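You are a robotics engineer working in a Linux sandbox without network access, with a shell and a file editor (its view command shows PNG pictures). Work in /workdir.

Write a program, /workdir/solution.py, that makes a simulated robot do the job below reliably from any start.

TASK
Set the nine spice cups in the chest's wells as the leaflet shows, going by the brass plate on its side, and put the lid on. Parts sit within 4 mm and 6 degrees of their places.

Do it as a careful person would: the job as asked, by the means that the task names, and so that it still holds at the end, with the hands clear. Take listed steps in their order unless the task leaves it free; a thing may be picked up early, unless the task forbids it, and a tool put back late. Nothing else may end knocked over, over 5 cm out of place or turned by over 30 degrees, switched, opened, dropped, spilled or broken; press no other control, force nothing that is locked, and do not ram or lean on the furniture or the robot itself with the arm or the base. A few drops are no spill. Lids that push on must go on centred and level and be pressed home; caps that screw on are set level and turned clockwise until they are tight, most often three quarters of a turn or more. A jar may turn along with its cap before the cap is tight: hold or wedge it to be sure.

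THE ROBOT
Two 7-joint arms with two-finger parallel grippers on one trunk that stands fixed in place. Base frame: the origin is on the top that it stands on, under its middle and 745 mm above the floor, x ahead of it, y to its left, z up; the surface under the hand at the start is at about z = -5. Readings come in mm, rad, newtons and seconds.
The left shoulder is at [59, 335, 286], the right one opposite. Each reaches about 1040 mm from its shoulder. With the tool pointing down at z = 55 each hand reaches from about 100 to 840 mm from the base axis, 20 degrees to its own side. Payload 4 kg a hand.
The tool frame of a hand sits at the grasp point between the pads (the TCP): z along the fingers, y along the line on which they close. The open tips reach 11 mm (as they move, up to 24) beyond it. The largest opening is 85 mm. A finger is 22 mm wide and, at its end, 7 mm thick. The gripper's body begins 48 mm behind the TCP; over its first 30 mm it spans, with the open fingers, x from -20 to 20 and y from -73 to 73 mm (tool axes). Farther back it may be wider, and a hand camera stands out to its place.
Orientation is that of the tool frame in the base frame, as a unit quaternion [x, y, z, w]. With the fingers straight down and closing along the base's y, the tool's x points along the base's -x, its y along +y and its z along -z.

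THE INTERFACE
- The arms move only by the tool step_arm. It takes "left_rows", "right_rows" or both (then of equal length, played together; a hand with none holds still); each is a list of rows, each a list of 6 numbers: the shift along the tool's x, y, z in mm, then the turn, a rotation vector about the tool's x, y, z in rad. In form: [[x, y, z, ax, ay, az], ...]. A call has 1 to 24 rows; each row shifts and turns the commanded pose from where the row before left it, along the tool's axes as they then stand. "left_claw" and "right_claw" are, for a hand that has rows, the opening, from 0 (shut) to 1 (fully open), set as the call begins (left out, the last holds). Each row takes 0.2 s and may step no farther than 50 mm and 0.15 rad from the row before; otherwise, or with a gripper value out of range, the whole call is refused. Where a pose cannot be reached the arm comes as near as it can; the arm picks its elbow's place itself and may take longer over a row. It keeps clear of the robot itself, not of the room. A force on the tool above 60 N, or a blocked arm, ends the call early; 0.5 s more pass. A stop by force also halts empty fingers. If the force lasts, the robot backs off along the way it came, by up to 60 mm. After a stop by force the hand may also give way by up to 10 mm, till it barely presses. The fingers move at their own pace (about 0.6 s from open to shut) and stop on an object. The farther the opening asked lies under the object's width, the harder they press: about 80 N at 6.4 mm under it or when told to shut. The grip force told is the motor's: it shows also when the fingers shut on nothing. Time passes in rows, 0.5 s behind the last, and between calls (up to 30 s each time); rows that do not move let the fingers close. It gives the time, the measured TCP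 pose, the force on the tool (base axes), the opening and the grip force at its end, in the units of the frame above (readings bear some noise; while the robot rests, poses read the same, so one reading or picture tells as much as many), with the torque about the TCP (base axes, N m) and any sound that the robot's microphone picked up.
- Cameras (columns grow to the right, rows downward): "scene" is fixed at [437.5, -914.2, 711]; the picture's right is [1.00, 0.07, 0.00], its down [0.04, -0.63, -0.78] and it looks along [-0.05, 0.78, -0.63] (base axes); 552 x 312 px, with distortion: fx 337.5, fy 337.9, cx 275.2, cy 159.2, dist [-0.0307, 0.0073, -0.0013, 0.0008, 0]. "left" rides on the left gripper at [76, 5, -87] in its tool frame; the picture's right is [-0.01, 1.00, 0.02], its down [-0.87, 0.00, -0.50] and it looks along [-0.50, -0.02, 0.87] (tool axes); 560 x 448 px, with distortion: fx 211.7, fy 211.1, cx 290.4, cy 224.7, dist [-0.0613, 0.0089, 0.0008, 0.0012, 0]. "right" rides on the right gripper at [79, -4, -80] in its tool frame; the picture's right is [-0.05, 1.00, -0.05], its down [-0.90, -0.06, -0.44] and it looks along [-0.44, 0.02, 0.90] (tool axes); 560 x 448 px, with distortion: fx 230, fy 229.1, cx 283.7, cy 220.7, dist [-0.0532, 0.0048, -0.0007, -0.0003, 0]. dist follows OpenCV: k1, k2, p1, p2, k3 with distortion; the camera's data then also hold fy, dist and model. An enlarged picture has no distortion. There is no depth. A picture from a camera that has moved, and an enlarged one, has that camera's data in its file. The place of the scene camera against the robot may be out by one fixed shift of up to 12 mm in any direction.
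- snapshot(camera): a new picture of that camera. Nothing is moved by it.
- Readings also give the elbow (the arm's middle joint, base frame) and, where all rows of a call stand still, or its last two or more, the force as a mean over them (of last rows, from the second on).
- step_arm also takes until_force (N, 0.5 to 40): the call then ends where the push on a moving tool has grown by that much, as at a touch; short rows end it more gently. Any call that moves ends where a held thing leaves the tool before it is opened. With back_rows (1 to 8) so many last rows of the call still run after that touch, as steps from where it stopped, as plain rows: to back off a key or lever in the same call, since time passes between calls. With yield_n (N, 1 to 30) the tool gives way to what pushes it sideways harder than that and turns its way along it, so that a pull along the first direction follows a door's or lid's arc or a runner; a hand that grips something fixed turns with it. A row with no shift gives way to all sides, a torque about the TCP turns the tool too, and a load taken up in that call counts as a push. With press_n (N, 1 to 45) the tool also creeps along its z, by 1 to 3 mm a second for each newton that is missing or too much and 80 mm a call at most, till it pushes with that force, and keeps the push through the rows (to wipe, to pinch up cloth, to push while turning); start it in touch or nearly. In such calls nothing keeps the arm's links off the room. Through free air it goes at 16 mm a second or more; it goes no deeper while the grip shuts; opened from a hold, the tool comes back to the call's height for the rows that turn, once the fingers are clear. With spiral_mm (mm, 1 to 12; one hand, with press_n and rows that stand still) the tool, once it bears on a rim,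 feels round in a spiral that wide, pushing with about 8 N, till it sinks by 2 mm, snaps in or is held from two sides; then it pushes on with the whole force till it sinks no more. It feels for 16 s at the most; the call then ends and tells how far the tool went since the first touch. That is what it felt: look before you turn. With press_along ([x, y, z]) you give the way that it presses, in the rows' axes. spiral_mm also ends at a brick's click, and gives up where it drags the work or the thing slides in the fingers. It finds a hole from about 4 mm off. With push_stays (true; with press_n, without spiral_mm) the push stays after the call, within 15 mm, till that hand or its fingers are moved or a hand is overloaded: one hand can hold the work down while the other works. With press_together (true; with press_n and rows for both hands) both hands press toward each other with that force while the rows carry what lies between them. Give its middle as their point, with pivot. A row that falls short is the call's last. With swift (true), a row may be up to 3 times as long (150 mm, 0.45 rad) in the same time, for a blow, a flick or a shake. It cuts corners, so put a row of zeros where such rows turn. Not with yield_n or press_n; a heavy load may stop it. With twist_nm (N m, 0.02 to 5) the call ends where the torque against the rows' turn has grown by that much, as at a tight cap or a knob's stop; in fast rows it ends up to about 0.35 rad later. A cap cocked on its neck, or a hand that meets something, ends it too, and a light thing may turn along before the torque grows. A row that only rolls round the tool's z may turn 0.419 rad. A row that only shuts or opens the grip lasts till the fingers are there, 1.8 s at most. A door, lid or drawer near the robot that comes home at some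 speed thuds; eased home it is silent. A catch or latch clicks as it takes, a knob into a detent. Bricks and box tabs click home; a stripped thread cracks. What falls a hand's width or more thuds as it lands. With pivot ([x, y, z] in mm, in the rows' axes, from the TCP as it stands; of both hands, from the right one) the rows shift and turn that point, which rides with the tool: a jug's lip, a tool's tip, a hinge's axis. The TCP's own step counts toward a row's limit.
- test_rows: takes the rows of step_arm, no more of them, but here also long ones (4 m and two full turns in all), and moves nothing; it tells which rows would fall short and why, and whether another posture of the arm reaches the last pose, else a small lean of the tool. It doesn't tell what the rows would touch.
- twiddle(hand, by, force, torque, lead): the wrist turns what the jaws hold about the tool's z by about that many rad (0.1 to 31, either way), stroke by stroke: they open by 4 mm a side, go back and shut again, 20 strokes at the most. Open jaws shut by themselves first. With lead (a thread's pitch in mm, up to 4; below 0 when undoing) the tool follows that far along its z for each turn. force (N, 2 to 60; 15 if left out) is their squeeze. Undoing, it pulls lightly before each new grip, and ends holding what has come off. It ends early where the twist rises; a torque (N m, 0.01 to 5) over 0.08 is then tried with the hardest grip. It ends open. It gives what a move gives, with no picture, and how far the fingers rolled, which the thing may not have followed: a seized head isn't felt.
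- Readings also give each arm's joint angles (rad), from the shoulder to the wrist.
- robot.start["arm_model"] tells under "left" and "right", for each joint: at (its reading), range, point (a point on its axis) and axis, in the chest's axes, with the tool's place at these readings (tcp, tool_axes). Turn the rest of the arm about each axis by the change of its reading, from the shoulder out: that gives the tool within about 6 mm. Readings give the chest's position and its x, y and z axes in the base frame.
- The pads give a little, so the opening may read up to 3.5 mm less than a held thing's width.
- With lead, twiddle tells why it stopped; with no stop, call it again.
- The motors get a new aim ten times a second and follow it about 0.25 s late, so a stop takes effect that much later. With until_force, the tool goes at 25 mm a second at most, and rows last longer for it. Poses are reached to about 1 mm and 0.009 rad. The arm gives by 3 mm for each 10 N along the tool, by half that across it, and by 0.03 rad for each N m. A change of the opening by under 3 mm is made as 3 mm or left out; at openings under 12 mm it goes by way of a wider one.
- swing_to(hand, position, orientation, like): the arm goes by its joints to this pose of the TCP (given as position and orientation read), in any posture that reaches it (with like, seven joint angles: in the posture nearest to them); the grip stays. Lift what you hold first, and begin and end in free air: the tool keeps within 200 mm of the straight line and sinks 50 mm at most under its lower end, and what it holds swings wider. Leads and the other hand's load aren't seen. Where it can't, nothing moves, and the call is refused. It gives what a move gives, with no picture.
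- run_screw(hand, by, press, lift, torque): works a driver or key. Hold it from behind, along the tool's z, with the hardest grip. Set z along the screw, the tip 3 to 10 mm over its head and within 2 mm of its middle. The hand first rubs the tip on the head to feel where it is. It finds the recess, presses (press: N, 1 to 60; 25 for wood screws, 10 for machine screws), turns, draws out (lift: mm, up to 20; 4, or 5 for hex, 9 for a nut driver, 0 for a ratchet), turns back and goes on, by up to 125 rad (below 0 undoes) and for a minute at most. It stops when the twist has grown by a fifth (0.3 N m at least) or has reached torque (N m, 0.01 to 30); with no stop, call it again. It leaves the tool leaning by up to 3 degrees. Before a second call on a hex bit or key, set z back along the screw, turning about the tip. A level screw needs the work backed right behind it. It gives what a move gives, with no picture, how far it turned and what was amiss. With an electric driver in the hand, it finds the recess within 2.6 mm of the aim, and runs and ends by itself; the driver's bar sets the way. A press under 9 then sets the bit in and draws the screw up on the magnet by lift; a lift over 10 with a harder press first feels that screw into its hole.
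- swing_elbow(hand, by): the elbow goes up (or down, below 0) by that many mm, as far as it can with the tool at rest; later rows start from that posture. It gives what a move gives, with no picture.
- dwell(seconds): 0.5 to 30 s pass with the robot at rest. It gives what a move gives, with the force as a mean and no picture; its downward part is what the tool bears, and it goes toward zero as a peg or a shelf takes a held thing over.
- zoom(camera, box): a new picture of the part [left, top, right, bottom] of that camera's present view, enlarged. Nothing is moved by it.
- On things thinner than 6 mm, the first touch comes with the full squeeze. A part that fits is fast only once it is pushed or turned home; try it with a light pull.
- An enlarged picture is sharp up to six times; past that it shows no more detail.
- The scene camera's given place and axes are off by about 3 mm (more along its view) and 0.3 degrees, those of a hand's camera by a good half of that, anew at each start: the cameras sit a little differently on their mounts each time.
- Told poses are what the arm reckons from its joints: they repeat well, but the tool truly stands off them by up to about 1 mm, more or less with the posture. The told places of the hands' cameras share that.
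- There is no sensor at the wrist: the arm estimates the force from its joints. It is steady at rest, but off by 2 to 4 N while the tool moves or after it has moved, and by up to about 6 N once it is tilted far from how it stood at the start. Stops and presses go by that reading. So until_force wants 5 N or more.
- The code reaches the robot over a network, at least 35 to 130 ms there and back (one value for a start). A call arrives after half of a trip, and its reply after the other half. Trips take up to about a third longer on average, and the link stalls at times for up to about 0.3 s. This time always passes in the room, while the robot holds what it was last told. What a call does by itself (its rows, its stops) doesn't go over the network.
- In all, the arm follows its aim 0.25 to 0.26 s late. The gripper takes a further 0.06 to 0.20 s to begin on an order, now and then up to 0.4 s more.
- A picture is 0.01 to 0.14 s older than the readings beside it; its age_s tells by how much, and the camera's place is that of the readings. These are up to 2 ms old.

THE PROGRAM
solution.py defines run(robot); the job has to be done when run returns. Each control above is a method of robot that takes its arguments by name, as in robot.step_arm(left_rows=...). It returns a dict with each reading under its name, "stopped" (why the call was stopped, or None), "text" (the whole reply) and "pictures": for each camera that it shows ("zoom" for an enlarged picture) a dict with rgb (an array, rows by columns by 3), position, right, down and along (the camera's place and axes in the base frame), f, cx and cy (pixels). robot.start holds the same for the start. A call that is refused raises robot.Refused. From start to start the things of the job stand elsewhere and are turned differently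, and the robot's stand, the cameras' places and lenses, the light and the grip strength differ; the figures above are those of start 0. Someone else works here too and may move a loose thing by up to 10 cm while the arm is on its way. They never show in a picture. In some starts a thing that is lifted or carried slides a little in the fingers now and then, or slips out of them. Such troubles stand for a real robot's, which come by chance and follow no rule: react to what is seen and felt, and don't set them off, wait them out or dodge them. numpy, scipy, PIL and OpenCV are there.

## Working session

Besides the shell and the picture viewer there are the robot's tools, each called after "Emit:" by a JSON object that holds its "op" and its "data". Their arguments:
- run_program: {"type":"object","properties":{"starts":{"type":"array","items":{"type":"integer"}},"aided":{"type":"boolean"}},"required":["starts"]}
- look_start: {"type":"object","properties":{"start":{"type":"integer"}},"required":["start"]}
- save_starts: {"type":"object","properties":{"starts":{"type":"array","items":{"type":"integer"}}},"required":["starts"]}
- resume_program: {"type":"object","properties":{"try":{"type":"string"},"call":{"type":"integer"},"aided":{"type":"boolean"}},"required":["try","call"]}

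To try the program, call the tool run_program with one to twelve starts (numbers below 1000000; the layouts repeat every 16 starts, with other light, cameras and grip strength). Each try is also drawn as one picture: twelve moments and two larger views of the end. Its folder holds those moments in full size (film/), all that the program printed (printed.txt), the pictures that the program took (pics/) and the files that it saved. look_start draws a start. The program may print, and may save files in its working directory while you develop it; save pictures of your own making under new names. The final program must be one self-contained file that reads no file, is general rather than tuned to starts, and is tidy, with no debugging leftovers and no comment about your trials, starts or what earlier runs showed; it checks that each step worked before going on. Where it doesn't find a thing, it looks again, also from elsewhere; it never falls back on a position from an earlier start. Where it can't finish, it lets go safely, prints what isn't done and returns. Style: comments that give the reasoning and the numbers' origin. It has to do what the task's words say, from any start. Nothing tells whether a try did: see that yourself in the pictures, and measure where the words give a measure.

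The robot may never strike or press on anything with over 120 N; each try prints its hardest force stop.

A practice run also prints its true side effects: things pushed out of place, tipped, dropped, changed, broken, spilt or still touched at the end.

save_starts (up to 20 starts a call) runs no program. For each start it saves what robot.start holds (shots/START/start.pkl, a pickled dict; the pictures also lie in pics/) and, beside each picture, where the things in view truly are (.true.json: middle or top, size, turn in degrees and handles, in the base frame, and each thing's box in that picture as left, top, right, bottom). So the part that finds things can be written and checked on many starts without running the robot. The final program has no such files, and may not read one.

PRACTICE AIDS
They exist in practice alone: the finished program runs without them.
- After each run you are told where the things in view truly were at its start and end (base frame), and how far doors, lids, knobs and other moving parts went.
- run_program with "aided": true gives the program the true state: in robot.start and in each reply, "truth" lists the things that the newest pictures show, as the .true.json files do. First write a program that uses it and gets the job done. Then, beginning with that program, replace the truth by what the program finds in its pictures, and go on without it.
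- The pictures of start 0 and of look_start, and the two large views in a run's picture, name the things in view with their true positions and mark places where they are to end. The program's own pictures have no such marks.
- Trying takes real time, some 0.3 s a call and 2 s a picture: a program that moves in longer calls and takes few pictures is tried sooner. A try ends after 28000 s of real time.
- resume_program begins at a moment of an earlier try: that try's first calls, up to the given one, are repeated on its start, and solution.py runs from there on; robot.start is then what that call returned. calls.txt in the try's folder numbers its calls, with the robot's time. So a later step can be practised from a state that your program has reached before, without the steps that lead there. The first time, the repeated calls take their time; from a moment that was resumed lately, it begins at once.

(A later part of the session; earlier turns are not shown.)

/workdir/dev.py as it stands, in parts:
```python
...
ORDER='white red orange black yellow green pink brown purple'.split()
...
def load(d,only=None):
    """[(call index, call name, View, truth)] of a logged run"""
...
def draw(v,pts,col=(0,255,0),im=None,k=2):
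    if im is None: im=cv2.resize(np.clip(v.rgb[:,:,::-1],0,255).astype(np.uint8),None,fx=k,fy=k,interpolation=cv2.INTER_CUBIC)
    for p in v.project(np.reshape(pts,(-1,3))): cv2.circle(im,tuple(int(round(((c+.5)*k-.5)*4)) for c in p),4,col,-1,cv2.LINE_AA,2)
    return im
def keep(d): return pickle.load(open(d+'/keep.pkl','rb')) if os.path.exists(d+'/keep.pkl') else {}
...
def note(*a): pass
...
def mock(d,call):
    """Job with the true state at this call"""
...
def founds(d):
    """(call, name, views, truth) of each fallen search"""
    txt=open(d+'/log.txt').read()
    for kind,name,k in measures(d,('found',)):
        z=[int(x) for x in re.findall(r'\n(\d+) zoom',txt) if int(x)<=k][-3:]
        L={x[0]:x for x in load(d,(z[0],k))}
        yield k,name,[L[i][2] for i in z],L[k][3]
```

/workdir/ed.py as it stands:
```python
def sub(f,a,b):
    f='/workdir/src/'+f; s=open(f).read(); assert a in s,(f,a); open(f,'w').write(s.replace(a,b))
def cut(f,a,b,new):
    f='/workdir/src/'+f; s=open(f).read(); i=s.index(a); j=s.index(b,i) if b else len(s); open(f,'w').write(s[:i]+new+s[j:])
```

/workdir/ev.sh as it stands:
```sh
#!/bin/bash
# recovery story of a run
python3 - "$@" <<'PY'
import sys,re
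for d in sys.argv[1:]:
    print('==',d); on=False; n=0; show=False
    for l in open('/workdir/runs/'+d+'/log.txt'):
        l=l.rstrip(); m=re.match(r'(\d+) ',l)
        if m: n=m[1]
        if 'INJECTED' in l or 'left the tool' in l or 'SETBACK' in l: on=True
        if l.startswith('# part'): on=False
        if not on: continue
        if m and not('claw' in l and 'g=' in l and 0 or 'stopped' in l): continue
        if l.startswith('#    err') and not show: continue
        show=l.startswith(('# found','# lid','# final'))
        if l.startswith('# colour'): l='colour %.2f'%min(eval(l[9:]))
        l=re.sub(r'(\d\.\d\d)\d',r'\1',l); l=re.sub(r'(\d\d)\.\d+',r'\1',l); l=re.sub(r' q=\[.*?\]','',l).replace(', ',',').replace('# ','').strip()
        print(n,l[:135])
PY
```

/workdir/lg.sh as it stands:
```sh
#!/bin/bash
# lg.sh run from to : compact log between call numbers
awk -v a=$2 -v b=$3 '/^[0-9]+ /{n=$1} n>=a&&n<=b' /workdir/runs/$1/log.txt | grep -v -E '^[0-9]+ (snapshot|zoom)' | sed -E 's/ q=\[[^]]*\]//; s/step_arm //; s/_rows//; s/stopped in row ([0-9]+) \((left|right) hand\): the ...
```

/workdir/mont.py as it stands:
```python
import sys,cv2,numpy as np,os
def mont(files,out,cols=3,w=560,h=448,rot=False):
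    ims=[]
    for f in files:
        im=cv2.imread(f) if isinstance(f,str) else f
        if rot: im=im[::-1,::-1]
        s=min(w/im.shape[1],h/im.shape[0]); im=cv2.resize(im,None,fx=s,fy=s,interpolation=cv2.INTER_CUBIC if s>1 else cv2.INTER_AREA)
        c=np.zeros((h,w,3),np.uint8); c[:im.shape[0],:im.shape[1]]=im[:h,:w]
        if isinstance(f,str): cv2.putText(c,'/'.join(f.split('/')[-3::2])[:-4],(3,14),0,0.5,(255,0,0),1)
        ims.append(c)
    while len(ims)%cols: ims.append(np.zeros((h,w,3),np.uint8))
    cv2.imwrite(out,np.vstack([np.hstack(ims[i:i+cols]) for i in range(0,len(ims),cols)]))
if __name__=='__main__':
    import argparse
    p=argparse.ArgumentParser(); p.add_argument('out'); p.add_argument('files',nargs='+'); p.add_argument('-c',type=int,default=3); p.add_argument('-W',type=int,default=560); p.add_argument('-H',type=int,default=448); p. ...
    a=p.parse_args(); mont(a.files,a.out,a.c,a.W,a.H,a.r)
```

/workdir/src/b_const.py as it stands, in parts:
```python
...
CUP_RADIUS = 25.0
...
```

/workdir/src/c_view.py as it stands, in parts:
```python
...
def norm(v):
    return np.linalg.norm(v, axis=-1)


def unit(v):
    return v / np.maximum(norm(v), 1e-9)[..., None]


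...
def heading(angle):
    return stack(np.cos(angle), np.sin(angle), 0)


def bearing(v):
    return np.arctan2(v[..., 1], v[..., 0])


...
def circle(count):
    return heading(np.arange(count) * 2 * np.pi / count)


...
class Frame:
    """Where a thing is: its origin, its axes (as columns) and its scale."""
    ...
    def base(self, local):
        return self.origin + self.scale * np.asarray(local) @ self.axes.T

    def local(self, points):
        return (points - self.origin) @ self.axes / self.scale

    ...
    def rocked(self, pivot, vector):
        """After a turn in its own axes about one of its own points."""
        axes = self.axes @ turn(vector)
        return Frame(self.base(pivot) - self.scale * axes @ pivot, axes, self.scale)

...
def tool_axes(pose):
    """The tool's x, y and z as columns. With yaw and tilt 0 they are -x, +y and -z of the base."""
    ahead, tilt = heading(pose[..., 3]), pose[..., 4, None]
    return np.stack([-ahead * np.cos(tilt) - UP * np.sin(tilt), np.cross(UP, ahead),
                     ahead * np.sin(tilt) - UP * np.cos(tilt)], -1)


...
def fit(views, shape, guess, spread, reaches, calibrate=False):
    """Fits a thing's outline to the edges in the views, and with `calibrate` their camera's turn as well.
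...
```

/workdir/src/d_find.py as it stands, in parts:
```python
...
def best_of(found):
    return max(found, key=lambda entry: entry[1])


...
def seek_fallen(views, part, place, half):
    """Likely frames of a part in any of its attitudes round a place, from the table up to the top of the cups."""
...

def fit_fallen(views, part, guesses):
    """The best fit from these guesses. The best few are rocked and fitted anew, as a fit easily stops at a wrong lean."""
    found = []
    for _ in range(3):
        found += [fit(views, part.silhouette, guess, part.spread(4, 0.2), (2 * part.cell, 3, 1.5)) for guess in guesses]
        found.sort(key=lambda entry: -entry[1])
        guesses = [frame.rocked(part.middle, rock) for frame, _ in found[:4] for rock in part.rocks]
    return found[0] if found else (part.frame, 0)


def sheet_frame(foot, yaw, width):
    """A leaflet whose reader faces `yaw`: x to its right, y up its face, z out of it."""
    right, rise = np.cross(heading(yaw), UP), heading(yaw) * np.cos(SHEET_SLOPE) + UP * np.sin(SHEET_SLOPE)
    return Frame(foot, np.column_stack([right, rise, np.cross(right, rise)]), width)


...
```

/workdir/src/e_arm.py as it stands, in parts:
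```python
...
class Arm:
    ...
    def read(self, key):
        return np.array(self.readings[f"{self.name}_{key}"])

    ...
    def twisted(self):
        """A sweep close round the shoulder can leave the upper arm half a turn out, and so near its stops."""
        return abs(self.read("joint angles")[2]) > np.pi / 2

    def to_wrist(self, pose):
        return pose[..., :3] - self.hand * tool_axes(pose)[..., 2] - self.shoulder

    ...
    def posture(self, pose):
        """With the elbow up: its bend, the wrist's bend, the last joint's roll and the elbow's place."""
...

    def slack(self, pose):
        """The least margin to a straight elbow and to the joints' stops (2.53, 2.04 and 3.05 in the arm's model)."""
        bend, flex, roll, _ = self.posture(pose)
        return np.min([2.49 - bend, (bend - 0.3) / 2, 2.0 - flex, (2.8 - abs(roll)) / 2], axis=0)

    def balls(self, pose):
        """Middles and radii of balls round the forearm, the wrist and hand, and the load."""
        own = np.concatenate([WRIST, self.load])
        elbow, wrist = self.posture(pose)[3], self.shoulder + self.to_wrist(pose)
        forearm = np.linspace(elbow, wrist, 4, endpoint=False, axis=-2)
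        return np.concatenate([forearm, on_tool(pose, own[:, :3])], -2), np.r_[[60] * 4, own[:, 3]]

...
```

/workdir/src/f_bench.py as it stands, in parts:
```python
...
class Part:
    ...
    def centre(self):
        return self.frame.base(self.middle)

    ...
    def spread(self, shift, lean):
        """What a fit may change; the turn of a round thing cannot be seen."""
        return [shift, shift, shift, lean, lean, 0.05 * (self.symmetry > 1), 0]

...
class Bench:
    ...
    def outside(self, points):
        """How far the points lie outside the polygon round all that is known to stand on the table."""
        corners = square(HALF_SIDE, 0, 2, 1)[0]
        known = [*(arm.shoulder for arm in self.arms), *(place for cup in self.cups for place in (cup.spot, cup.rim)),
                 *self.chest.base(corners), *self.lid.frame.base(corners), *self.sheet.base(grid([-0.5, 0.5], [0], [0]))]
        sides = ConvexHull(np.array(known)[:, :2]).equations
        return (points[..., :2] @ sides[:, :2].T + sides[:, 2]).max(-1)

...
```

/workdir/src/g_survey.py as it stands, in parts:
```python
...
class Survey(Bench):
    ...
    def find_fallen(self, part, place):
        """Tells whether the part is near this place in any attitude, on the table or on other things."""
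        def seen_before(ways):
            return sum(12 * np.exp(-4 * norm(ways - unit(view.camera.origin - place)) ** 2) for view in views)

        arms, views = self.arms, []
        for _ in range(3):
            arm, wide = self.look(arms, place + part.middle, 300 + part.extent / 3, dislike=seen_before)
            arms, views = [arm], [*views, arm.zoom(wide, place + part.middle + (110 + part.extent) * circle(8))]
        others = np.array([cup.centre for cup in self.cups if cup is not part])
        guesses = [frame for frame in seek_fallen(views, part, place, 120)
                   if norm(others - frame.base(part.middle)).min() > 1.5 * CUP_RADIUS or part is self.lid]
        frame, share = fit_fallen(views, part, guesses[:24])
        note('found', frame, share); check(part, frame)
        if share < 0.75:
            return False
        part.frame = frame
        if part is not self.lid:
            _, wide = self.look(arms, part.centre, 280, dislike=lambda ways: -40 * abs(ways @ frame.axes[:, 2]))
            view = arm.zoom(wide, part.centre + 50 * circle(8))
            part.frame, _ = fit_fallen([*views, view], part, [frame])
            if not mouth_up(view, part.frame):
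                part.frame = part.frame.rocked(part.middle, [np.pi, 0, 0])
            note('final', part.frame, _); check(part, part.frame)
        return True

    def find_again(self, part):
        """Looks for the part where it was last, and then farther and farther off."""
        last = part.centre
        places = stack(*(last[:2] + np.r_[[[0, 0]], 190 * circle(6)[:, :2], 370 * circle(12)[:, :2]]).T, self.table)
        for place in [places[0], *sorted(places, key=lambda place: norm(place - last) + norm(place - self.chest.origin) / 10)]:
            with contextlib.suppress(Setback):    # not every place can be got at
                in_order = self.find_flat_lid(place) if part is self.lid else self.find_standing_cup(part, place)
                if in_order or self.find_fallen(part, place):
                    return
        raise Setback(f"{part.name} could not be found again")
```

```bash
cd /workdir && ./ev.sh 014_start24 | grep -E 'found|err|final|mouth|hover|SETB|white|colour' | head -22; ./ev.sh 014_start26 | grep -A40 '> black' | grep -E 'found|err|final|mouth|hover|SETB|black' | head -8;  cat > tmp/t.py <<'EOF'
import re,glob,numpy as np
for d in sorted(glob.glob('runs/014_*')):
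    t=open(d+'/log.txt').read()
    for m in re.finditer(r'# found [^\n]* ([\d.]+)\n(?:(?!# found)[^\n]*\n)*?# mouth (\S+) (\S+) (\S+)\n# final [^\n]* lean (\S+)\] (\S+)\n#    err (\w+) (\[.*\]) yaw  tilt (\S+)',t):
        print(d[-2:],m[7],'share',m[1],m[6],'facing',m[2],'rough',m[3],'light',m[4],'lean',m[5],'true',m[9],'e',round(np.linalg.norm(eval(m[8])),1))
EOF
python3 - < tmp/t.py
```

```text
62 > white [328,-94,18] yaw -158 tilt 90
62 SETBACK it slipped out of the fingers
63 > white [375,-75,18] yaw 22 tilt 90
80 found [[297,-190,26] yaw -181 lean 163] 0.68
80 err white [-72,-118,-11] yaw  tilt 90
86 mouth 0.99 3.65 -0.09
86 colour 0.23
90 hover [[374,-74,-9.1] yaw 0.0 lean 0.0] [1.21,4.1,-1.83] 0.35
90 SETBACK it is no longer where it was
108 found [[362,-192,23] yaw -181 lean 176] 0.68
108 err white [-12,-119,-15] yaw  tilt 90
125 found [[295,-203,-9.8] yaw 5.0 lean 23] 0.72
125 err white [-76,-120,-8.7] yaw  tilt 90
142 found [[237,-191,27] yaw -182 lean 162] 0.65
142 err white [-139,-110,-10] yaw  tilt 90
163 found [[361,-317,29] yaw -178 lean 158] 0.61
163 err white [-18,-248,-7.8] yaw  tilt 90
179 found [[306,-201,-6.4] yaw -2.4 lean 26] 0.68
179 err white [-73,-119,-5.7] yaw  tilt 90
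196 found [[567,-110,41] yaw -189 lean 104] 0.64
196 err white [173,-30,18] yaw  tilt 90
213 found [[355,-18,82] yaw -176 lean 107] 0.51
183 > black [455,79,21] yaw -148 tilt 0
183 SETBACK it slipped out of the fingers
189 mouth 0.94 2.98 -0.54
196 hover [[369,53,-0.3] yaw 0.0 lean 0.0] [-0.41,-0.40,0.79] 0.97
224 > black [446,165,25] yaw -18 tilt 90
224 SETBACK it slipped out of the fingers
225 > black [471,157,25] yaw 162 tilt 90
226 > black [476,155,25] yaw 162 tilt 90
25 red share 0.94 0.92 facing 0.975 rough 1.878 light -1.239 lean 45.5 true 45.0 e 0.5
25 orange share 0.867 0.901 facing -1.0 rough 0.16 light -0.445 lean 179.2 true 180.0 e 1.0
25 orange share 0.925 0.889 facing -0.743 rough 0.175 light -0.246 lean 90.2 true 90.0 e 0.8
25 yellow share 0.937 0.922 facing 0.892 rough 1.289 light -0.528 lean 34.0 true 34.0 e 1.0
25 green share 0.951 0.939 facing 0.974 rough 2.535 light -1.236 lean 29.3 true 29.0 e 1.0
25 pink share 0.944 0.929 facing -0.999 rough 1.955 light -0.453 lean 1.7 true 0.0 e 1.7
25 brown share 0.933 0.929 facing 0.977 rough 1.62 light -1.678 lean 45.4 true 45.0 e 0.7
26 white share 0.945 0.939 facing 1.0 rough 2.0 light -0.113 lean 0.1 true 0.0 e 0.5
26 red share 0.873 0.855 facing 0.821 rough 1.8 light -1.106 lean 83.8 true 84.0 e 1.0
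28 white share 0.905 0.892 facing -1.0 rough 1.941 light -0.302 lean 0.9 true 0.0 e 1.3
28 red share 0.944 0.886 facing 0.98 rough 1.3 light -1.489 lean 45.4 true 45.0 e 1.2
28 orange share 0.887 0.895 facing -1.0 rough 1.921 light -0.699 lean 1.0 true 0.0 e 1.6
28 black share 0.932 0.923 facing 1.0 rough 1.057 light -1.342 lean 0.1 true 0.0 e 1.2
28 yellow share 0.938 0.897 facing 1.0 rough 1.709 light -0.615 lean 0.6 true 0.0 e 0.7
28 green share 0.901 0.862 facing 1.0 rough 2.409 light -0.888 lean 0.1 true 0.0 e 0.7
28 pink share 0.964 0.925 facing 0.976 rough 1.867 light -0.316 lean 37.4 true 37.0 e 0.5
28 brown share 0.946 0.945 facing 0.967 rough 1.888 light -1.002 lean 38.0 true 38.0 e 1.0
28 purple share 0.956 0.944 facing 0.918 rough 1.877 light -1.167 lean 48.1 true 48.0 e 1.1
```

```bash
cd /workdir && cat > tmp/t.py <<'EOF'
from dev import *
ims=[]
for d in ('runs/014_start24','runs/014_start26'):
  for n,(k,name,views,T) in enumerate(founds(d)):
    if d[-1]=='6' and name!='black': continue
    J,T=mock(d,k); cup=J.cups[ORDER.index(name)]; t=T[name]
    f,s=best_of(fit(views,cup.silhouette,Frame(np.array(t['centre'])-cup.middle*J.scale,np.eye(3),J.scale).rocked(cup.middle,np.radians(t['tilt'])*w),[1,1,1,.1,.1,0,0],(4,2,1.5)) for w in circle(24))
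    # place = where the optical axes meet
    v=views[0]; a=v.camera.axes@np.r_[(v.size/2-v.centre)/v.focal,1]; place=v.camera.origin+a*(J.table+21-v.camera.origin[2])/a[2]; place[2]=J.table
    G=seek_fallen(views,cup,place,120); others=np.array([c.centre for c in J.cups if c is not cup])
    G=[g for g in G if norm(others-g.base(cup.middle)).min()>37.5]
    print(d,k,s,place,t['centre'],[(i,round(norm(g.base(cup.middle)-t['centre'])),round(np.degrees(np.arccos(abs(g.axes[:,2]@f.axes[:,2]))))) for i,g in enumerate(G) if norm(g.base(cup.middle)-t['centre'])<25][:5])
    ims+=[draw(v,f.base(cup.silhouette(f.local(v.camera.origin))[::3,:3]),k=1) for v in views]
    break
mont.mont(ims,'tmp/a.png',3,560,448)
EOF
python3 - < tmp/t.py
```

```text
runs/014_start24 80 0.9039485229567442 [ 226.43 -200.04   -7.42] [375.0, -75.0, 18.0] []
runs/014_start26 241 0.0 [357.14 -45.26  -1.67] [476.0, 155.0, 25.0] []
```

View /workdir/tmp/a.png

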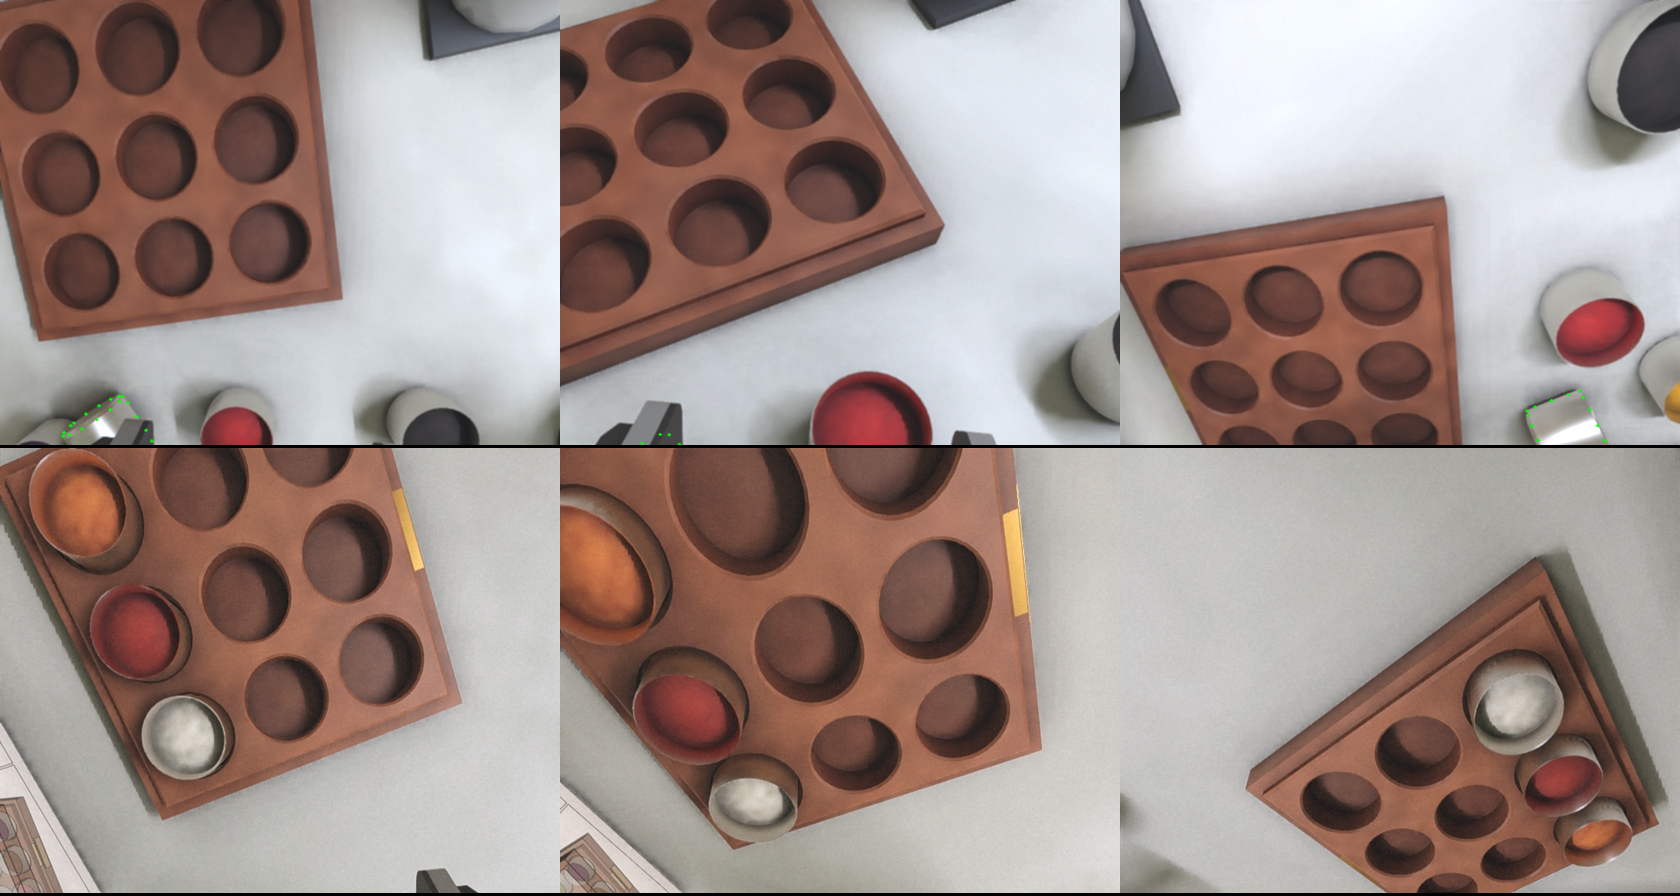

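```bash
cd /workdir && cat > tmp/t.py <<'EOF'
from dev import *
ims=[]
for d in ('runs/014_start24','runs/014_start26'):
  print(open(d+'/log.txt').read().count('# found'))
  for n,(k,name,views,T) in enumerate(founds(d)):
    if d[-1]=='6' and name!='black': continue
    t=T[name]; tab=keep(d)['table']
    v=views[0]; a=v.camera.axes@np.r_[(v.size/2-v.centre)/v.focal,1]; place=v.camera.origin+a*(tab+21-v.camera.origin[2])/a[2]; place[2]=tab
    if abs(place-t['centre'])[:2].max()>150: continue
    J,T=mock(d,k); cup=J.cups[ORDER.index(name)]
    f,s=best_of(fit(views,cup.silhouette,Frame(np.array(t['centre'])-cup.middle*J.scale,np.eye(3),J.scale).rocked(cup.middle,np.radians(t['tilt'])*w),[1,1,1,.1,.1,0,0],(4,2,1.5)) for w in circle(24))
    G=seek_fallen(views,cup,place,120); others=np.array([c.centre for c in J.cups if c is not cup])
    G=[g for g in G if norm(others-g.base(cup.middle)).min()>37.5]
    print(d,k,round(s,2),place,t['centre'],[(i,round(norm(g.base(cup.middle)-t['centre'])),round(np.degrees(np.arccos(abs(g.axes[:,2]@f.axes[:,2]))))) for i,g in enumerate(G) if norm(g.base(cup.middle)-t['centre'])<25][:5])
    ims+=[draw(v,f.base(cup.silhouette(f.local(v.camera.origin))[::3,:3]),k=1) for v in views]
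mont.mont(ims[:12],'tmp/a.png',6,330,264)
EOF
python3 - < tmp/t.py
```

```text
21
runs/014_start24 80 0.9 [ 226.43 -200.04   -7.42] [375.0, -75.0, 18.0] []
runs/014_start24 108 0.86 [358.49 -81.22  -7.42] [375.0, -75.0, 18.0] [(2, 7, 83), (3, 14, 16)]
runs/014_start24 125 0.82 [388.05 -77.01  -7.42] [375.0, -75.0, 18.0] [(1, 7, 83), (3, 3, 7), (4, 18, 82), (5, 22, 83)]
20
runs/014_start26 534 0.97 [554.13 301.48  -1.67] [476.0, 155.0, 25.0] []
```

View /workdir/tmp/a.png

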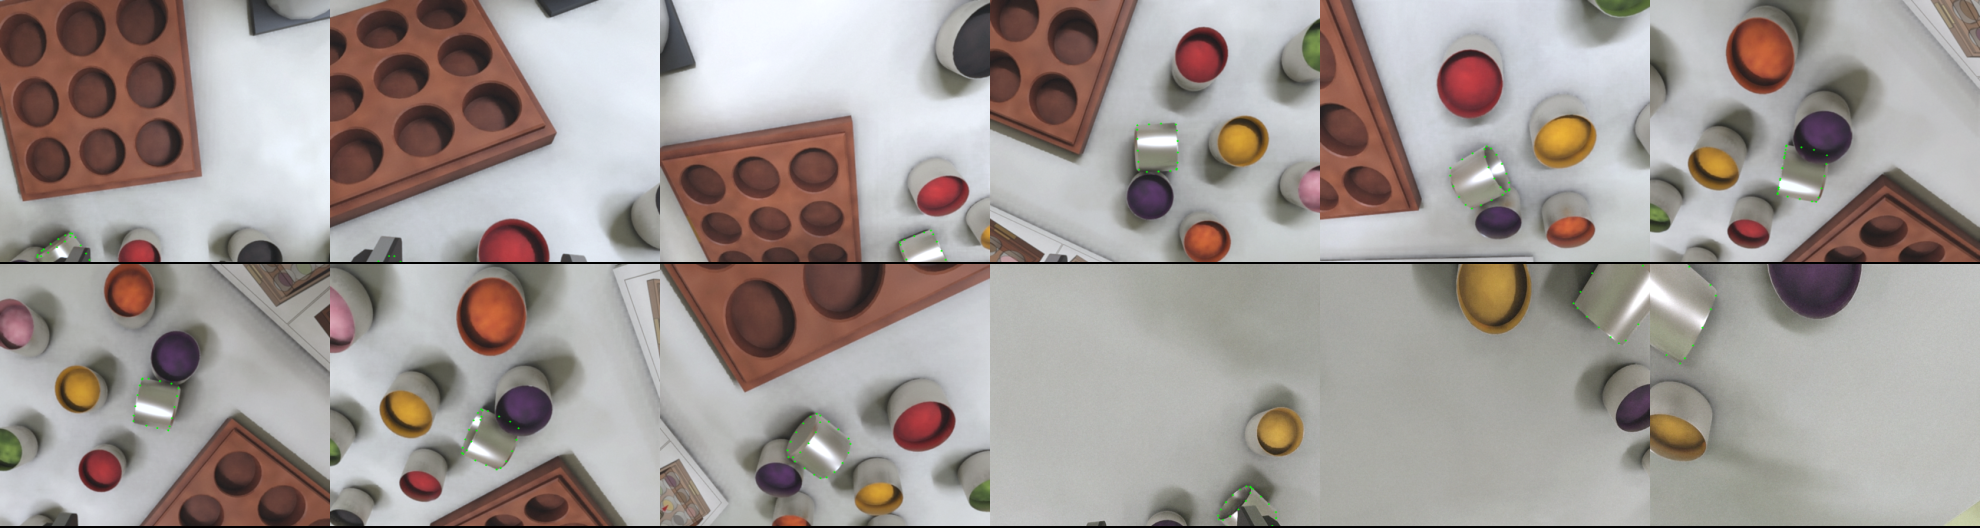

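```bash
cd /workdir && ./lg.sh 014_start26 222 365 | grep -v -E 'inspect|err|colour|mouth|swing_elbow' | sed -E 's/ F=.*g=[0-9.]*\/[0-9.]*//' | cut -c1-170 | awk '{printf "%s; ", $0} /found|!!/{print ""}'
```

```text
222 {right: 1,right_claw: 0.53} t=309.4 p=[454.5,79.5,44.0]; 223 {right: 4} t=310.7 p=[454.8,79.4,110.2];       > black [455.0,79.0,87.0] yaw -148.0 tilt 1; 224 {right: 7} t=313.6 p=[360.1,-25.6,109.6] !! INJECTED left the tool; 
      > black [446.0,165.0,25.0] yaw -18.0 tilt 90;       > white [425.0,-26.0,27.0] yaw -155.0 tilt 0;       > purple [417.0,227.0,21.0] yaw -69.0 tilt 0; # SETBACK it slipped out of the fingers; 225 {right: 1} t=314.3 p=[359.8,-25.9,128.1];       > black [471.0,157.0,25.0] yaw 162.0 tilt 90; 226 {right: 14} t=318.5 p=[321.9,-549.2,298.4];       > black [476.0,155.0,25.0] yaw 162.0 tilt 90; 227 {left: 6} t=321.0 p=[373.0,32.4,231.3]; 229 {left: 4} t=323.2 p=[485.2,107.2,271.7]; 233 {left: 4} t=325.1 p=[373.6,32.1,231.5]; 236 {left: 5} t=327.7 p=[340.9,-93.5,227.9]; 239 {left: 24} t=333.2 p=[398.8,36.1,228.2]; # found [[300.2,-90.9,34.5] yaw -182.6 lean 158.0] 0.61; 
242 {left: 5} t=344.6 p=[333.0,-76.7,230.1]; 245 {left: 4} t=347.6 p=[453.6,-109.5,271.7]; 249 {left: 4} t=349.4 p=[321.0,-67.5,231.6]; 252 {left: 6} t=351.3 p=[397.0,35.4,227.4]; 255 {left: 21} t=356.4 p=[359.6,-97.0,228.4]; # found [[363.5,-154.5,27.9] yaw -181.0 lean 177.5] 0.63; 
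259 {left: 5} t=368.5 p=[453.6,-131.9,230.3]; 261 {left: 7} t=371.4 p=[564.0,-44.3,271.1]; 265 {left: 5} t=373.3 p=[413.5,-150.2,232.2]; 268 {left: 7} t=375.8 p=[410.5,-27.6,162.4]; 272 {left: 16} t=384.0 p=[386.3,-206.2,226.8]; # found [[580.3,-171.9,23.5] yaw -0.1 lean 83.9] 0.68; 
276 {left: 5} t=393.4 p=[320.6,-172.8,230.1]; 279 {left: 6} t=396.5 p=[177.9,-19.1,271.6]; 283 {left: 6} t=398.6 p=[321.9,-173.0,231.3]; 287 {left: 7} t=401.9 p=[383.8,-69.5,161.7]; 290 {left: 15} t=405.7 p=[204.8,-151.8,228.7]; # found [[356.7,-91.5,36.5] yaw -179.0 lean 159.2] 0.68; 
294 {left: 24} t=418.2 p=[508.2,14.1,231.4]; 297 {left: 4} t=422.3 p=[568.0,119.4,260.0]; 302 {left: 4} t=426.0 p=[508.3,14.5,232.2]; 306 {left: 14} t=430.6 p=[498.9,-74.6,228.4]; 310 {left: 13} t=435.4 p=[505.4,136.9,161.1]; # found [[591.5,-10.5,53.4] yaw -183.3 lean 113.9] 0.70; 
314 {left: 9} t=446.4 p=[168.6,33.8,230.3]; 316 {left: 5} t=448.9 p=[132.8,47.0,272.6]; 320 {left: 2} t=450.9 p=[198.2,26.2,232.8]; 323 {left: 12} t=454.2 p=[220.0,-77.1,226.8]; 327 {left: 15} t=457.3 p=[221.3,-15.1,220.7] !! left hand out of reach,approached as far as the arm can: row 7 (row 7: joint 6,7 at its end (1 is at the shoulde; 
328 {left: 6} t=459.9 p=[397.1,137.9,229.4]; 330 {left: 5} t=462.9 p=[310.9,185.5,299.4]; 332 swing_to REFUSED it found no way there; nothing moved; 
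333 {left: 3} t=466.2 p=[244.9,149.2,236.1]; 335 {left: 2} t=468.8 p=[282.4,143.4,300.3]; 337 swing_to {hand: left} t=484.5 p=[281.9,143.1,299.5]; 338 {left: 2} t=485.6 p=[244.2,149.1,236.8]; 340 {left: 5} t=487.6 p=[366.3,256.1,271.2]; 343 {left: 11} t=490.7 p=[90.5,171.0,277.6]; 347 {left: 5} t=495.0 p=[226.6,96.5,231.5]; 350 {left: 5} t=497.1 p=[316.7,189.1,228.1]; 353 {left: 17} t=501.9 p=[291.0,41.3,214.3]; # found [[305.5,35.3,78.1] yaw -179.2 lean 108.6] 0.42; 
357 {left: 7} t=513.5 p=[332.2,230.4,300.8]; 358 {right: 6} t=516.5 p=[331.3,-351.0,234.6]; 360 {right: 4} t=517.9 p=[295.6,-234.3,277.3]; 364 {right: 4} t=520.4 p=[329.9,-349.0,236.9]; 
```

```bash
cd /workdir && cat > tmp/t.py <<'EOF'
from dev import *
log=pickle.load(open('runs/014_start26/log.pkl','rb'))
for i,(n,kw,r) in enumerate(log):
    if 305<i<340 and isinstance(r,dict) and 'clock' in r: print(i,n,np.array(r['left_joint angles']),r['left_position'],r['left_elbow'])
    if 305<i<340 and n=='swing_to': print(np.array(kw['like']))
import collections
for d in sorted(glob.glob('runs/01[2-4]_*')):
    log=pickle.load(open(d+'/log.pkl','rb'))
    for i,(n,kw,r) in enumerate(log):
        if not isinstance(r,dict): print(d,i,n,r[:80]); continue
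        if n=='step_arm' and 'out of reach' in r['text']:
            h=list(kw)[0].split('_')[0]; print(d,i,np.array(r[h+'_joint angles']),re.search(r'\(row.*',r['text'])[0][:90])
        if n=='swing_to' and i>5: print(d,i,'swing',np.array(p[kw['hand']+'_joint angles']),np.array(r[kw['hand']+'_joint angles']),round(r['clock']-p['clock']))
        if 'clock' in r: p=r
EOF
python3 - < tmp/t.py
```

```text
306 step_arm [ 1.36  0.95  1.08  1.03  2.73 -1.44 -1.32] [498.9, -74.6, 228.4] [140.1, -6.0, 527.1]
307 swing_elbow [ 1.25  0.85  0.73  1.03  3.02 -1.38 -1.49] [498.6, -74.6, 228.3] [167.0, 30.1, 561.3]
310 step_arm [ 0.32  0.6   0.54  2.05  1.76 -1.12 -0.67] [505.4, 136.9, 161.1] [288.9, 259.8, 632.1]
311 swing_elbow [ 0.24  0.58  0.42  2.04  1.79 -1.05 -0.69] [505.9, 136.8, 162.2] [286.2, 279.9, 637.1]
314 step_arm [ 1.19 -0.01  0.04  2.16  3.03 -0.81 -2.65] [168.6, 33.8, 230.3] [63.2, 335.9, 707.0]
316 step_arm [ 1.19 -0.08  0.05  2.08  2.95 -1.04 -2.1 ] [132.8, 47.0, 272.6] [53.0, 363.0, 705.2]
320 step_arm [ 1.09  0.08  0.13  2.06  2.9  -0.93 -1.87] [198.2, 26.2, 232.8] [81.0, 301.1, 705.2]
323 step_arm [ 1.57  0.78  0.93  1.29  2.57 -1.77 -3.02] [220.0, -77.1, 226.8] [69.0, 29.1, 579.8]
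324 swing_elbow [ 1.55  0.76  0.87  1.29  2.6  -1.75 -3.05] [219.9, -77.0, 227.1] [75.1, 35.9, 586.0]
327 step_arm [ 1.64  1.03  1.66  1.69  2.15 -2.05 -3.06] [221.3, -15.1, 220.7] [46.0, -34.0, 497.1]
328 step_arm [ 1.61  0.95  1.96  1.99  2.18 -1.44 -2.62] [397.1, 137.9, 229.4] [62.1, -17.0, 523.9]
329 swing_elbow [ 1.68  0.7   1.74  1.99  2.37 -1.17 -2.84] [397.8, 137.4, 228.9] [42.1, 54.1, 603.1]
330 step_arm [ 1.93  0.48  2.    1.94  2.69 -1.43 -2.44] [310.9, 185.5, 299.4] [2.9, 137.1, 656.3]
331 swing_elbow [ 2.41  0.13  2.08  1.94  3.02 -1.27 -2.9 ] [310.9, 185.4, 299.3] [24.9, 279.0, 701.9]
[ 0.52 -0.02  0.    1.91  0.    1.26 -0.  ]
333 step_arm [ 2.32  0.47  2.05  2.2   2.68 -1.16 -2.67] [244.9, 149.2, 236.1] [-62.0, 177.0, 658.0]
334 swing_elbow [ 2.64  0.23  2.13  2.19  2.92 -1.03 -3.01] [245.0, 149.3, 236.4] [-23.0, 266.9, 693.9]
335 step_arm [ 2.43  0.19  1.98  1.93  2.96 -1.29 -2.83] [282.4, 143.4, 300.3] [4.9, 262.9, 698.0]
336 swing_elbow [ 2.62  0.12  2.1   1.93  3.03 -1.27 -2.93] [282.6, 143.6, 300.2] [20.0, 288.8, 703.0]
337 swing_to [ 0.96 -0.03  0.26  1.92  0.01  1.25 -0.01] [281.9, 143.1, 299.5] [57.9, 342.1, 706.0]
[ 0.7  -0.02  0.    1.91  0.    1.26 -0.  ]
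338 step_arm [ 0.98 -0.07  0.18  2.17  0.03  0.99 -0.29] [244.2, 149.1, 236.8] [49.2, 355.9, 705.9]
runs/012_start24 270 [-3.06 -0.61 -1.54  2.06 -0.74  1.32  2.61] (row 8: joint 1 at its end (1 is at the shoulder); short by 39.0 mm and 0.035 rad)
runs/013_start24 16 swing [ 1.09  0.04  2.59  1.92 -0.02  1.26  1.61] [-1.32 -0.02  0.08  1.9   0.    1.26  1.5 ] 7
runs/013_start24 34 swing [-2.51  0.   -2.27  1.89 -0.    1.25  0.07] [-1.44  0.   -1.24  1.88  0.    1.25  0.03] 7
runs/014_start24 15 swing [ 0.82  0.08  2.35  1.93 -0.06  1.26  1.65] [-1.33 -0.02  0.07  1.91  0.    1.26  1.5 ] 7
runs/014_start24 33 swing [-2.42  0.   -2.17  1.88 -0.    1.26  0.07] [-1.54  0.04 -1.37  1.88  0.04  1.26 -0.02] 7
runs/014_start26 327 [ 1.64  1.03  1.66  1.69  2.15 -2.05 -3.06] (row 7: joint 6, 7 at its end (1 is at the shoulder); short by 3.0 mm and 0.07 rad)
runs/014_start26 332 swing_to it found no way there; nothing moved
runs/014_start26 337 swing [ 2.62  0.12  2.1   1.93  3.03 -1.27 -2.93] [ 0.96 -0.03  0.26  1.92  0.01  1.25 -0.01] 14
```

```bash
cd /workdir && cat > tmp/t.py <<'EOF'
from ed import *
cut('d_find.py','def fit_fallen','def sheet_frame','''def fit_fallen(views, part, guesses, possible):
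    """The best possible fit from the guesses. The best few are rocked and fitted anew, as a fit may stop at a wrong lean."""
    done, fresh = [(part.frame, 0)], []
    for _ in range(3):
        fits = [fit(views, part.silhouette, guess, part.spread(4, 0.2), (2 * part.cell, 3, 1.5)) for guess in guesses]
        fresh = sorted(fresh + [entry for entry in fits if possible(entry[0])], key=lambda entry: -entry[1])
        guesses = [frame.rocked(part.middle, rock) for frame, _ in fresh[:4] for rock in part.rocks]
        done, fresh = done + fresh[:4], fresh[4:]
    return best_of(done)


''')
cut('g_survey.py','        others = np.array([cup.centre','        note(\'found\'','''        guesses = list(filter(possible, seek_fallen(views, part, place, 130)[:300]))
        frame, share = fit_fallen(views, part, guesses[:24], possible)
''')
sub('g_survey.py','''        arms, views = self.arms, []
''','''        def possible(frame):
            """Neither sunk into the table nor, if it is a cup, into another one."""
            nearest = min(norm(cup.centre - frame.base(part.middle)) for cup in self.cups if cup is not part)
            lowest = frame.base(np.concatenate(part.hulls))[:, 2].min()
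            return lowest > self.table - 2 * part.cell and (nearest > 1.5 * CUP_RADIUS or part is self.lid)

        arms, views = self.arms, []
''')
sub('g_survey.py','part, [frame])','part, [frame], possible)')
sub('g_survey.py','(110 + part.extent)','(125 + part.extent)')
cut('g_survey.py','        last = part.centre','            with contextlib','''        last = np.r_[part.centre[:2], self.table]
        rings = [sorted(last + radius * circle(count), key=self.outside) for radius, count in ((0, 1), (190, 6), (50, 3), (360, 12))]
        for place in (place for ring in rings for place in ring if self.outside(place) < 150):
''')
cut('e_arm.py','    def slack','    def balls','''    def slack(self, pose):
        """The least margin to the joints' stops (2.53, 2.04 and 3.05 in the arm's model) and to a straight elbow or wrist."""
        bend, flex, roll, elbow = self.posture(pose)
        wrist = self.to_wrist(pose)
        # If the hand bent up past the forearm's line and came back another way, the wrist would be half a turn out.
        droop = (np.cross(heading(bearing(wrist) + np.pi / 2), unit(self.shoulder + wrist - elbow)) * tool_axes(pose)[..., 2]).sum(-1)
        return np.min([2.49 - bend, (bend - 0.3) / 2, 2.0 - flex, 2 * droop, (2.8 - abs(roll)) / 2], axis=0)

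''')
sub('e_arm.py','''        return abs(self.read("joint angles")[2]) > np.pi / 2''','''        return any(abs(self.read("joint angles")[[2, 4]]) > [1.6, 2.2])''')
sub('e_arm.py','can leave the upper arm half a turn out, and so near its stops','can leave the upper arm or the wrist half a turn out, and so near a stop')
EOF
python3 - < tmp/t.py; cat > tmp/ff.py <<'EOF'
from dev import *
import dev
for d in sys.argv[1:]:
  for n,(k,name,views,T) in enumerate(founds(d)):
    t=T[name]; tab=keep(d)['table']
    v=views[0]; a=v.camera.axes@np.r_[(v.size/2-v.centre)/v.focal,1]; place=v.camera.origin+a*(tab+21-v.camera.origin[2])/a[2]; place[2]=tab
    off=abs(place-t['centre'])[:2].max()
    if off>130 and n%3: continue
    J,T=mock(d,k); part=J.lid if name=='lid' else J.cups[ORDER.index(name)]
    it=iter(views); res=[]
    class A:
        def zoom(*a): return next(it)
    J.look=lambda *a,**k:(A,None); dev.note=lambda *a:res.append(a); t0=time.time()
    try: J.find_fallen(part,place)
    except StopIteration: pass
    _,f,s=res[0]; print(d[-2:],k,name,'off',round(off),'share %.2f'%s,'e',round(norm(f.base([0,0,29.2 if name=='lid' else 21])-t['centre'])),'lean',round(np.degrees(f.lean)),t['tilt'],round(time.time()-t0),'s',flush=True)
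EOF
cp tmp/ff.py ff_.py; python3 ff_.py runs/013_start24 runs/014_start2[46] > tmp/o1 & python3 ff_.py runs/014_start2[58] > tmp/o0; wait; cat tmp/o1 tmp/o0
```

```text
24 92 white off 5 share 0.92 e 1 lean 41 41 11 s
24 124 white off 20 share 0.94 e 1 lean 41 41 11 s
24 157 white off 8 share 0.87 e 2 lean 90 90 10 s
24 177 white off 12 share 0.91 e 2 lean 90 90 11 s
24 197 white off 12 share 0.90 e 2 lean 89 90 13 s
24 217 white off 11 share 0.91 e 2 lean 89 90 13 s
24 80 white off 149 share 0.54 e 124 lean 12 90 10 s
24 108 white off 17 share 0.61 e 6 lean 90 90 10 s
24 125 white off 13 share 0.45 e 19 lean 94 90 8 s
24 142 white off 181 share 0.44 e 195 lean 149 90 8 s
24 196 white off 203 share 0.63 e 188 lean 95 90 10 s
24 248 white off 328 share 0.50 e 283 lean 15 90 8 s
24 308 white off 323 share 0.50 e 328 lean 123 90 9 s
24 364 white off 334 share 0.56 e 361 lean 132 90 9 s
24 420 white off 316 share 0.39 e 266 lean 116 90 8 s
26 73 white off 33 share 0.95 e 1 lean 1 0 9 s
26 76 white off 62 share 0.93 e 1 lean 1 0 9 s
26 127 red off 81 share 0.88 e 2 lean 84 84 8 s
26 130 red off 87 share 0.82 e 2 lean 94 84 8 s
26 275 black off 359 share 0.61 e 420 lean 95 90 11 s
26 356 black off 197 share 0.39 e 209 lean 90 90 13 s
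26 410 black off 510 share 0.43 e 612 lean 53 90 10 s
26 466 black off 255 share 0.47 e 276 lean 62 90 12 s
26 519 black off 455 share 0.47 e 478 lean 108 90 10 s
26 561 black off 180 share 0.49 e 181 lean 86 90 7 s
25 123 red off 32 share 0.94 e 1 lean 46 45 10 s
25 127 red off 55 share 0.94 e 1 lean 46 45 9 s
25 212 orange off 137 share 0.54 e 184 lean 36 180 9 s
25 268 orange off 336 share 0.69 e 441 lean 67 180 7 s
25 285 orange off 55 share 0.87 e 1 lean 180 180 8 s
25 289 orange off 70 share 0.82 e 2 lean 173 180 11 s
25 319 orange off 7 share 0.91 e 2 lean 86 90 8 s
25 322 orange off 44 share 0.87 e 1 lean 90 90 9 s
25 438 yellow off 53 share 0.93 e 3 lean 145 34 10 s
25 441 yellow off 90 share 0.90 e 1 lean 34 34 9 s
25 514 green off 16 share 0.95 e 1 lean 29 29 8 s
25 517 green off 44 share 0.94 e 1 lean 29 29 10 s
25 590 pink off 48 share 0.94 e 1 lean 0 0 9 s
25 593 pink off 39 share 0.96 e 2 lean 178 0 8 s
25 641 brown off 18 share 0.94 e 1 lean 45 45 8 s
25 645 brown off 44 share 0.94 e 1 lean 45 45 9 s
25 773 lid off 53 share 0.38 e 81 lean 10 13 8 s
25 796 lid off 45 share 0.83 e 2 lean 13 13 11 s
28 71 white off 22 share 0.91 e 1 lean 0 0 10 s
28 75 white off 33 share 0.87 e 1 lean 1 0 10 s
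28 124 red off 51 share 0.94 e 1 lean 46 45 10 s
28 128 red off 82 share 0.86 e 2 lean 133 45 10 s
28 198 orange off 34 share 0.89 e 1 lean 0 0 10 s
28 202 orange off 51 share 0.88 e 1 lean 0 0 12 s
28 257 black off 34 share 0.93 e 1 lean 0 0 8 s
28 261 black off 64 share 0.92 e 1 lean 0 0 8 s
28 312 yellow off 59 share 0.94 e 1 lean 1 0 11 s
28 316 yellow off 78 share 0.88 e 1 lean 0 0 10 s
28 369 green off 80 share 0.90 e 1 lean 0 0 13 s
28 373 green off 37 share 0.89 e 1 lean 0 0 13 s
28 422 pink off 72 share 0.96 e 0 lean 37 37 9 s
28 425 pink off 79 share 0.92 e 1 lean 38 37 10 s
28 492 brown off 56 share 0.94 e 1 lean 38 38 10 s
28 496 brown off 39 share 0.95 e 1 lean 38 38 9 s
28 572 purple off 9 share 0.96 e 1 lean 48 48 10 s
28 575 purple off 28 share 0.93 e 1 lean 48 48 9 s
28 643 lid off 88 share 0.40 e 85 lean 14 13 8 s
```

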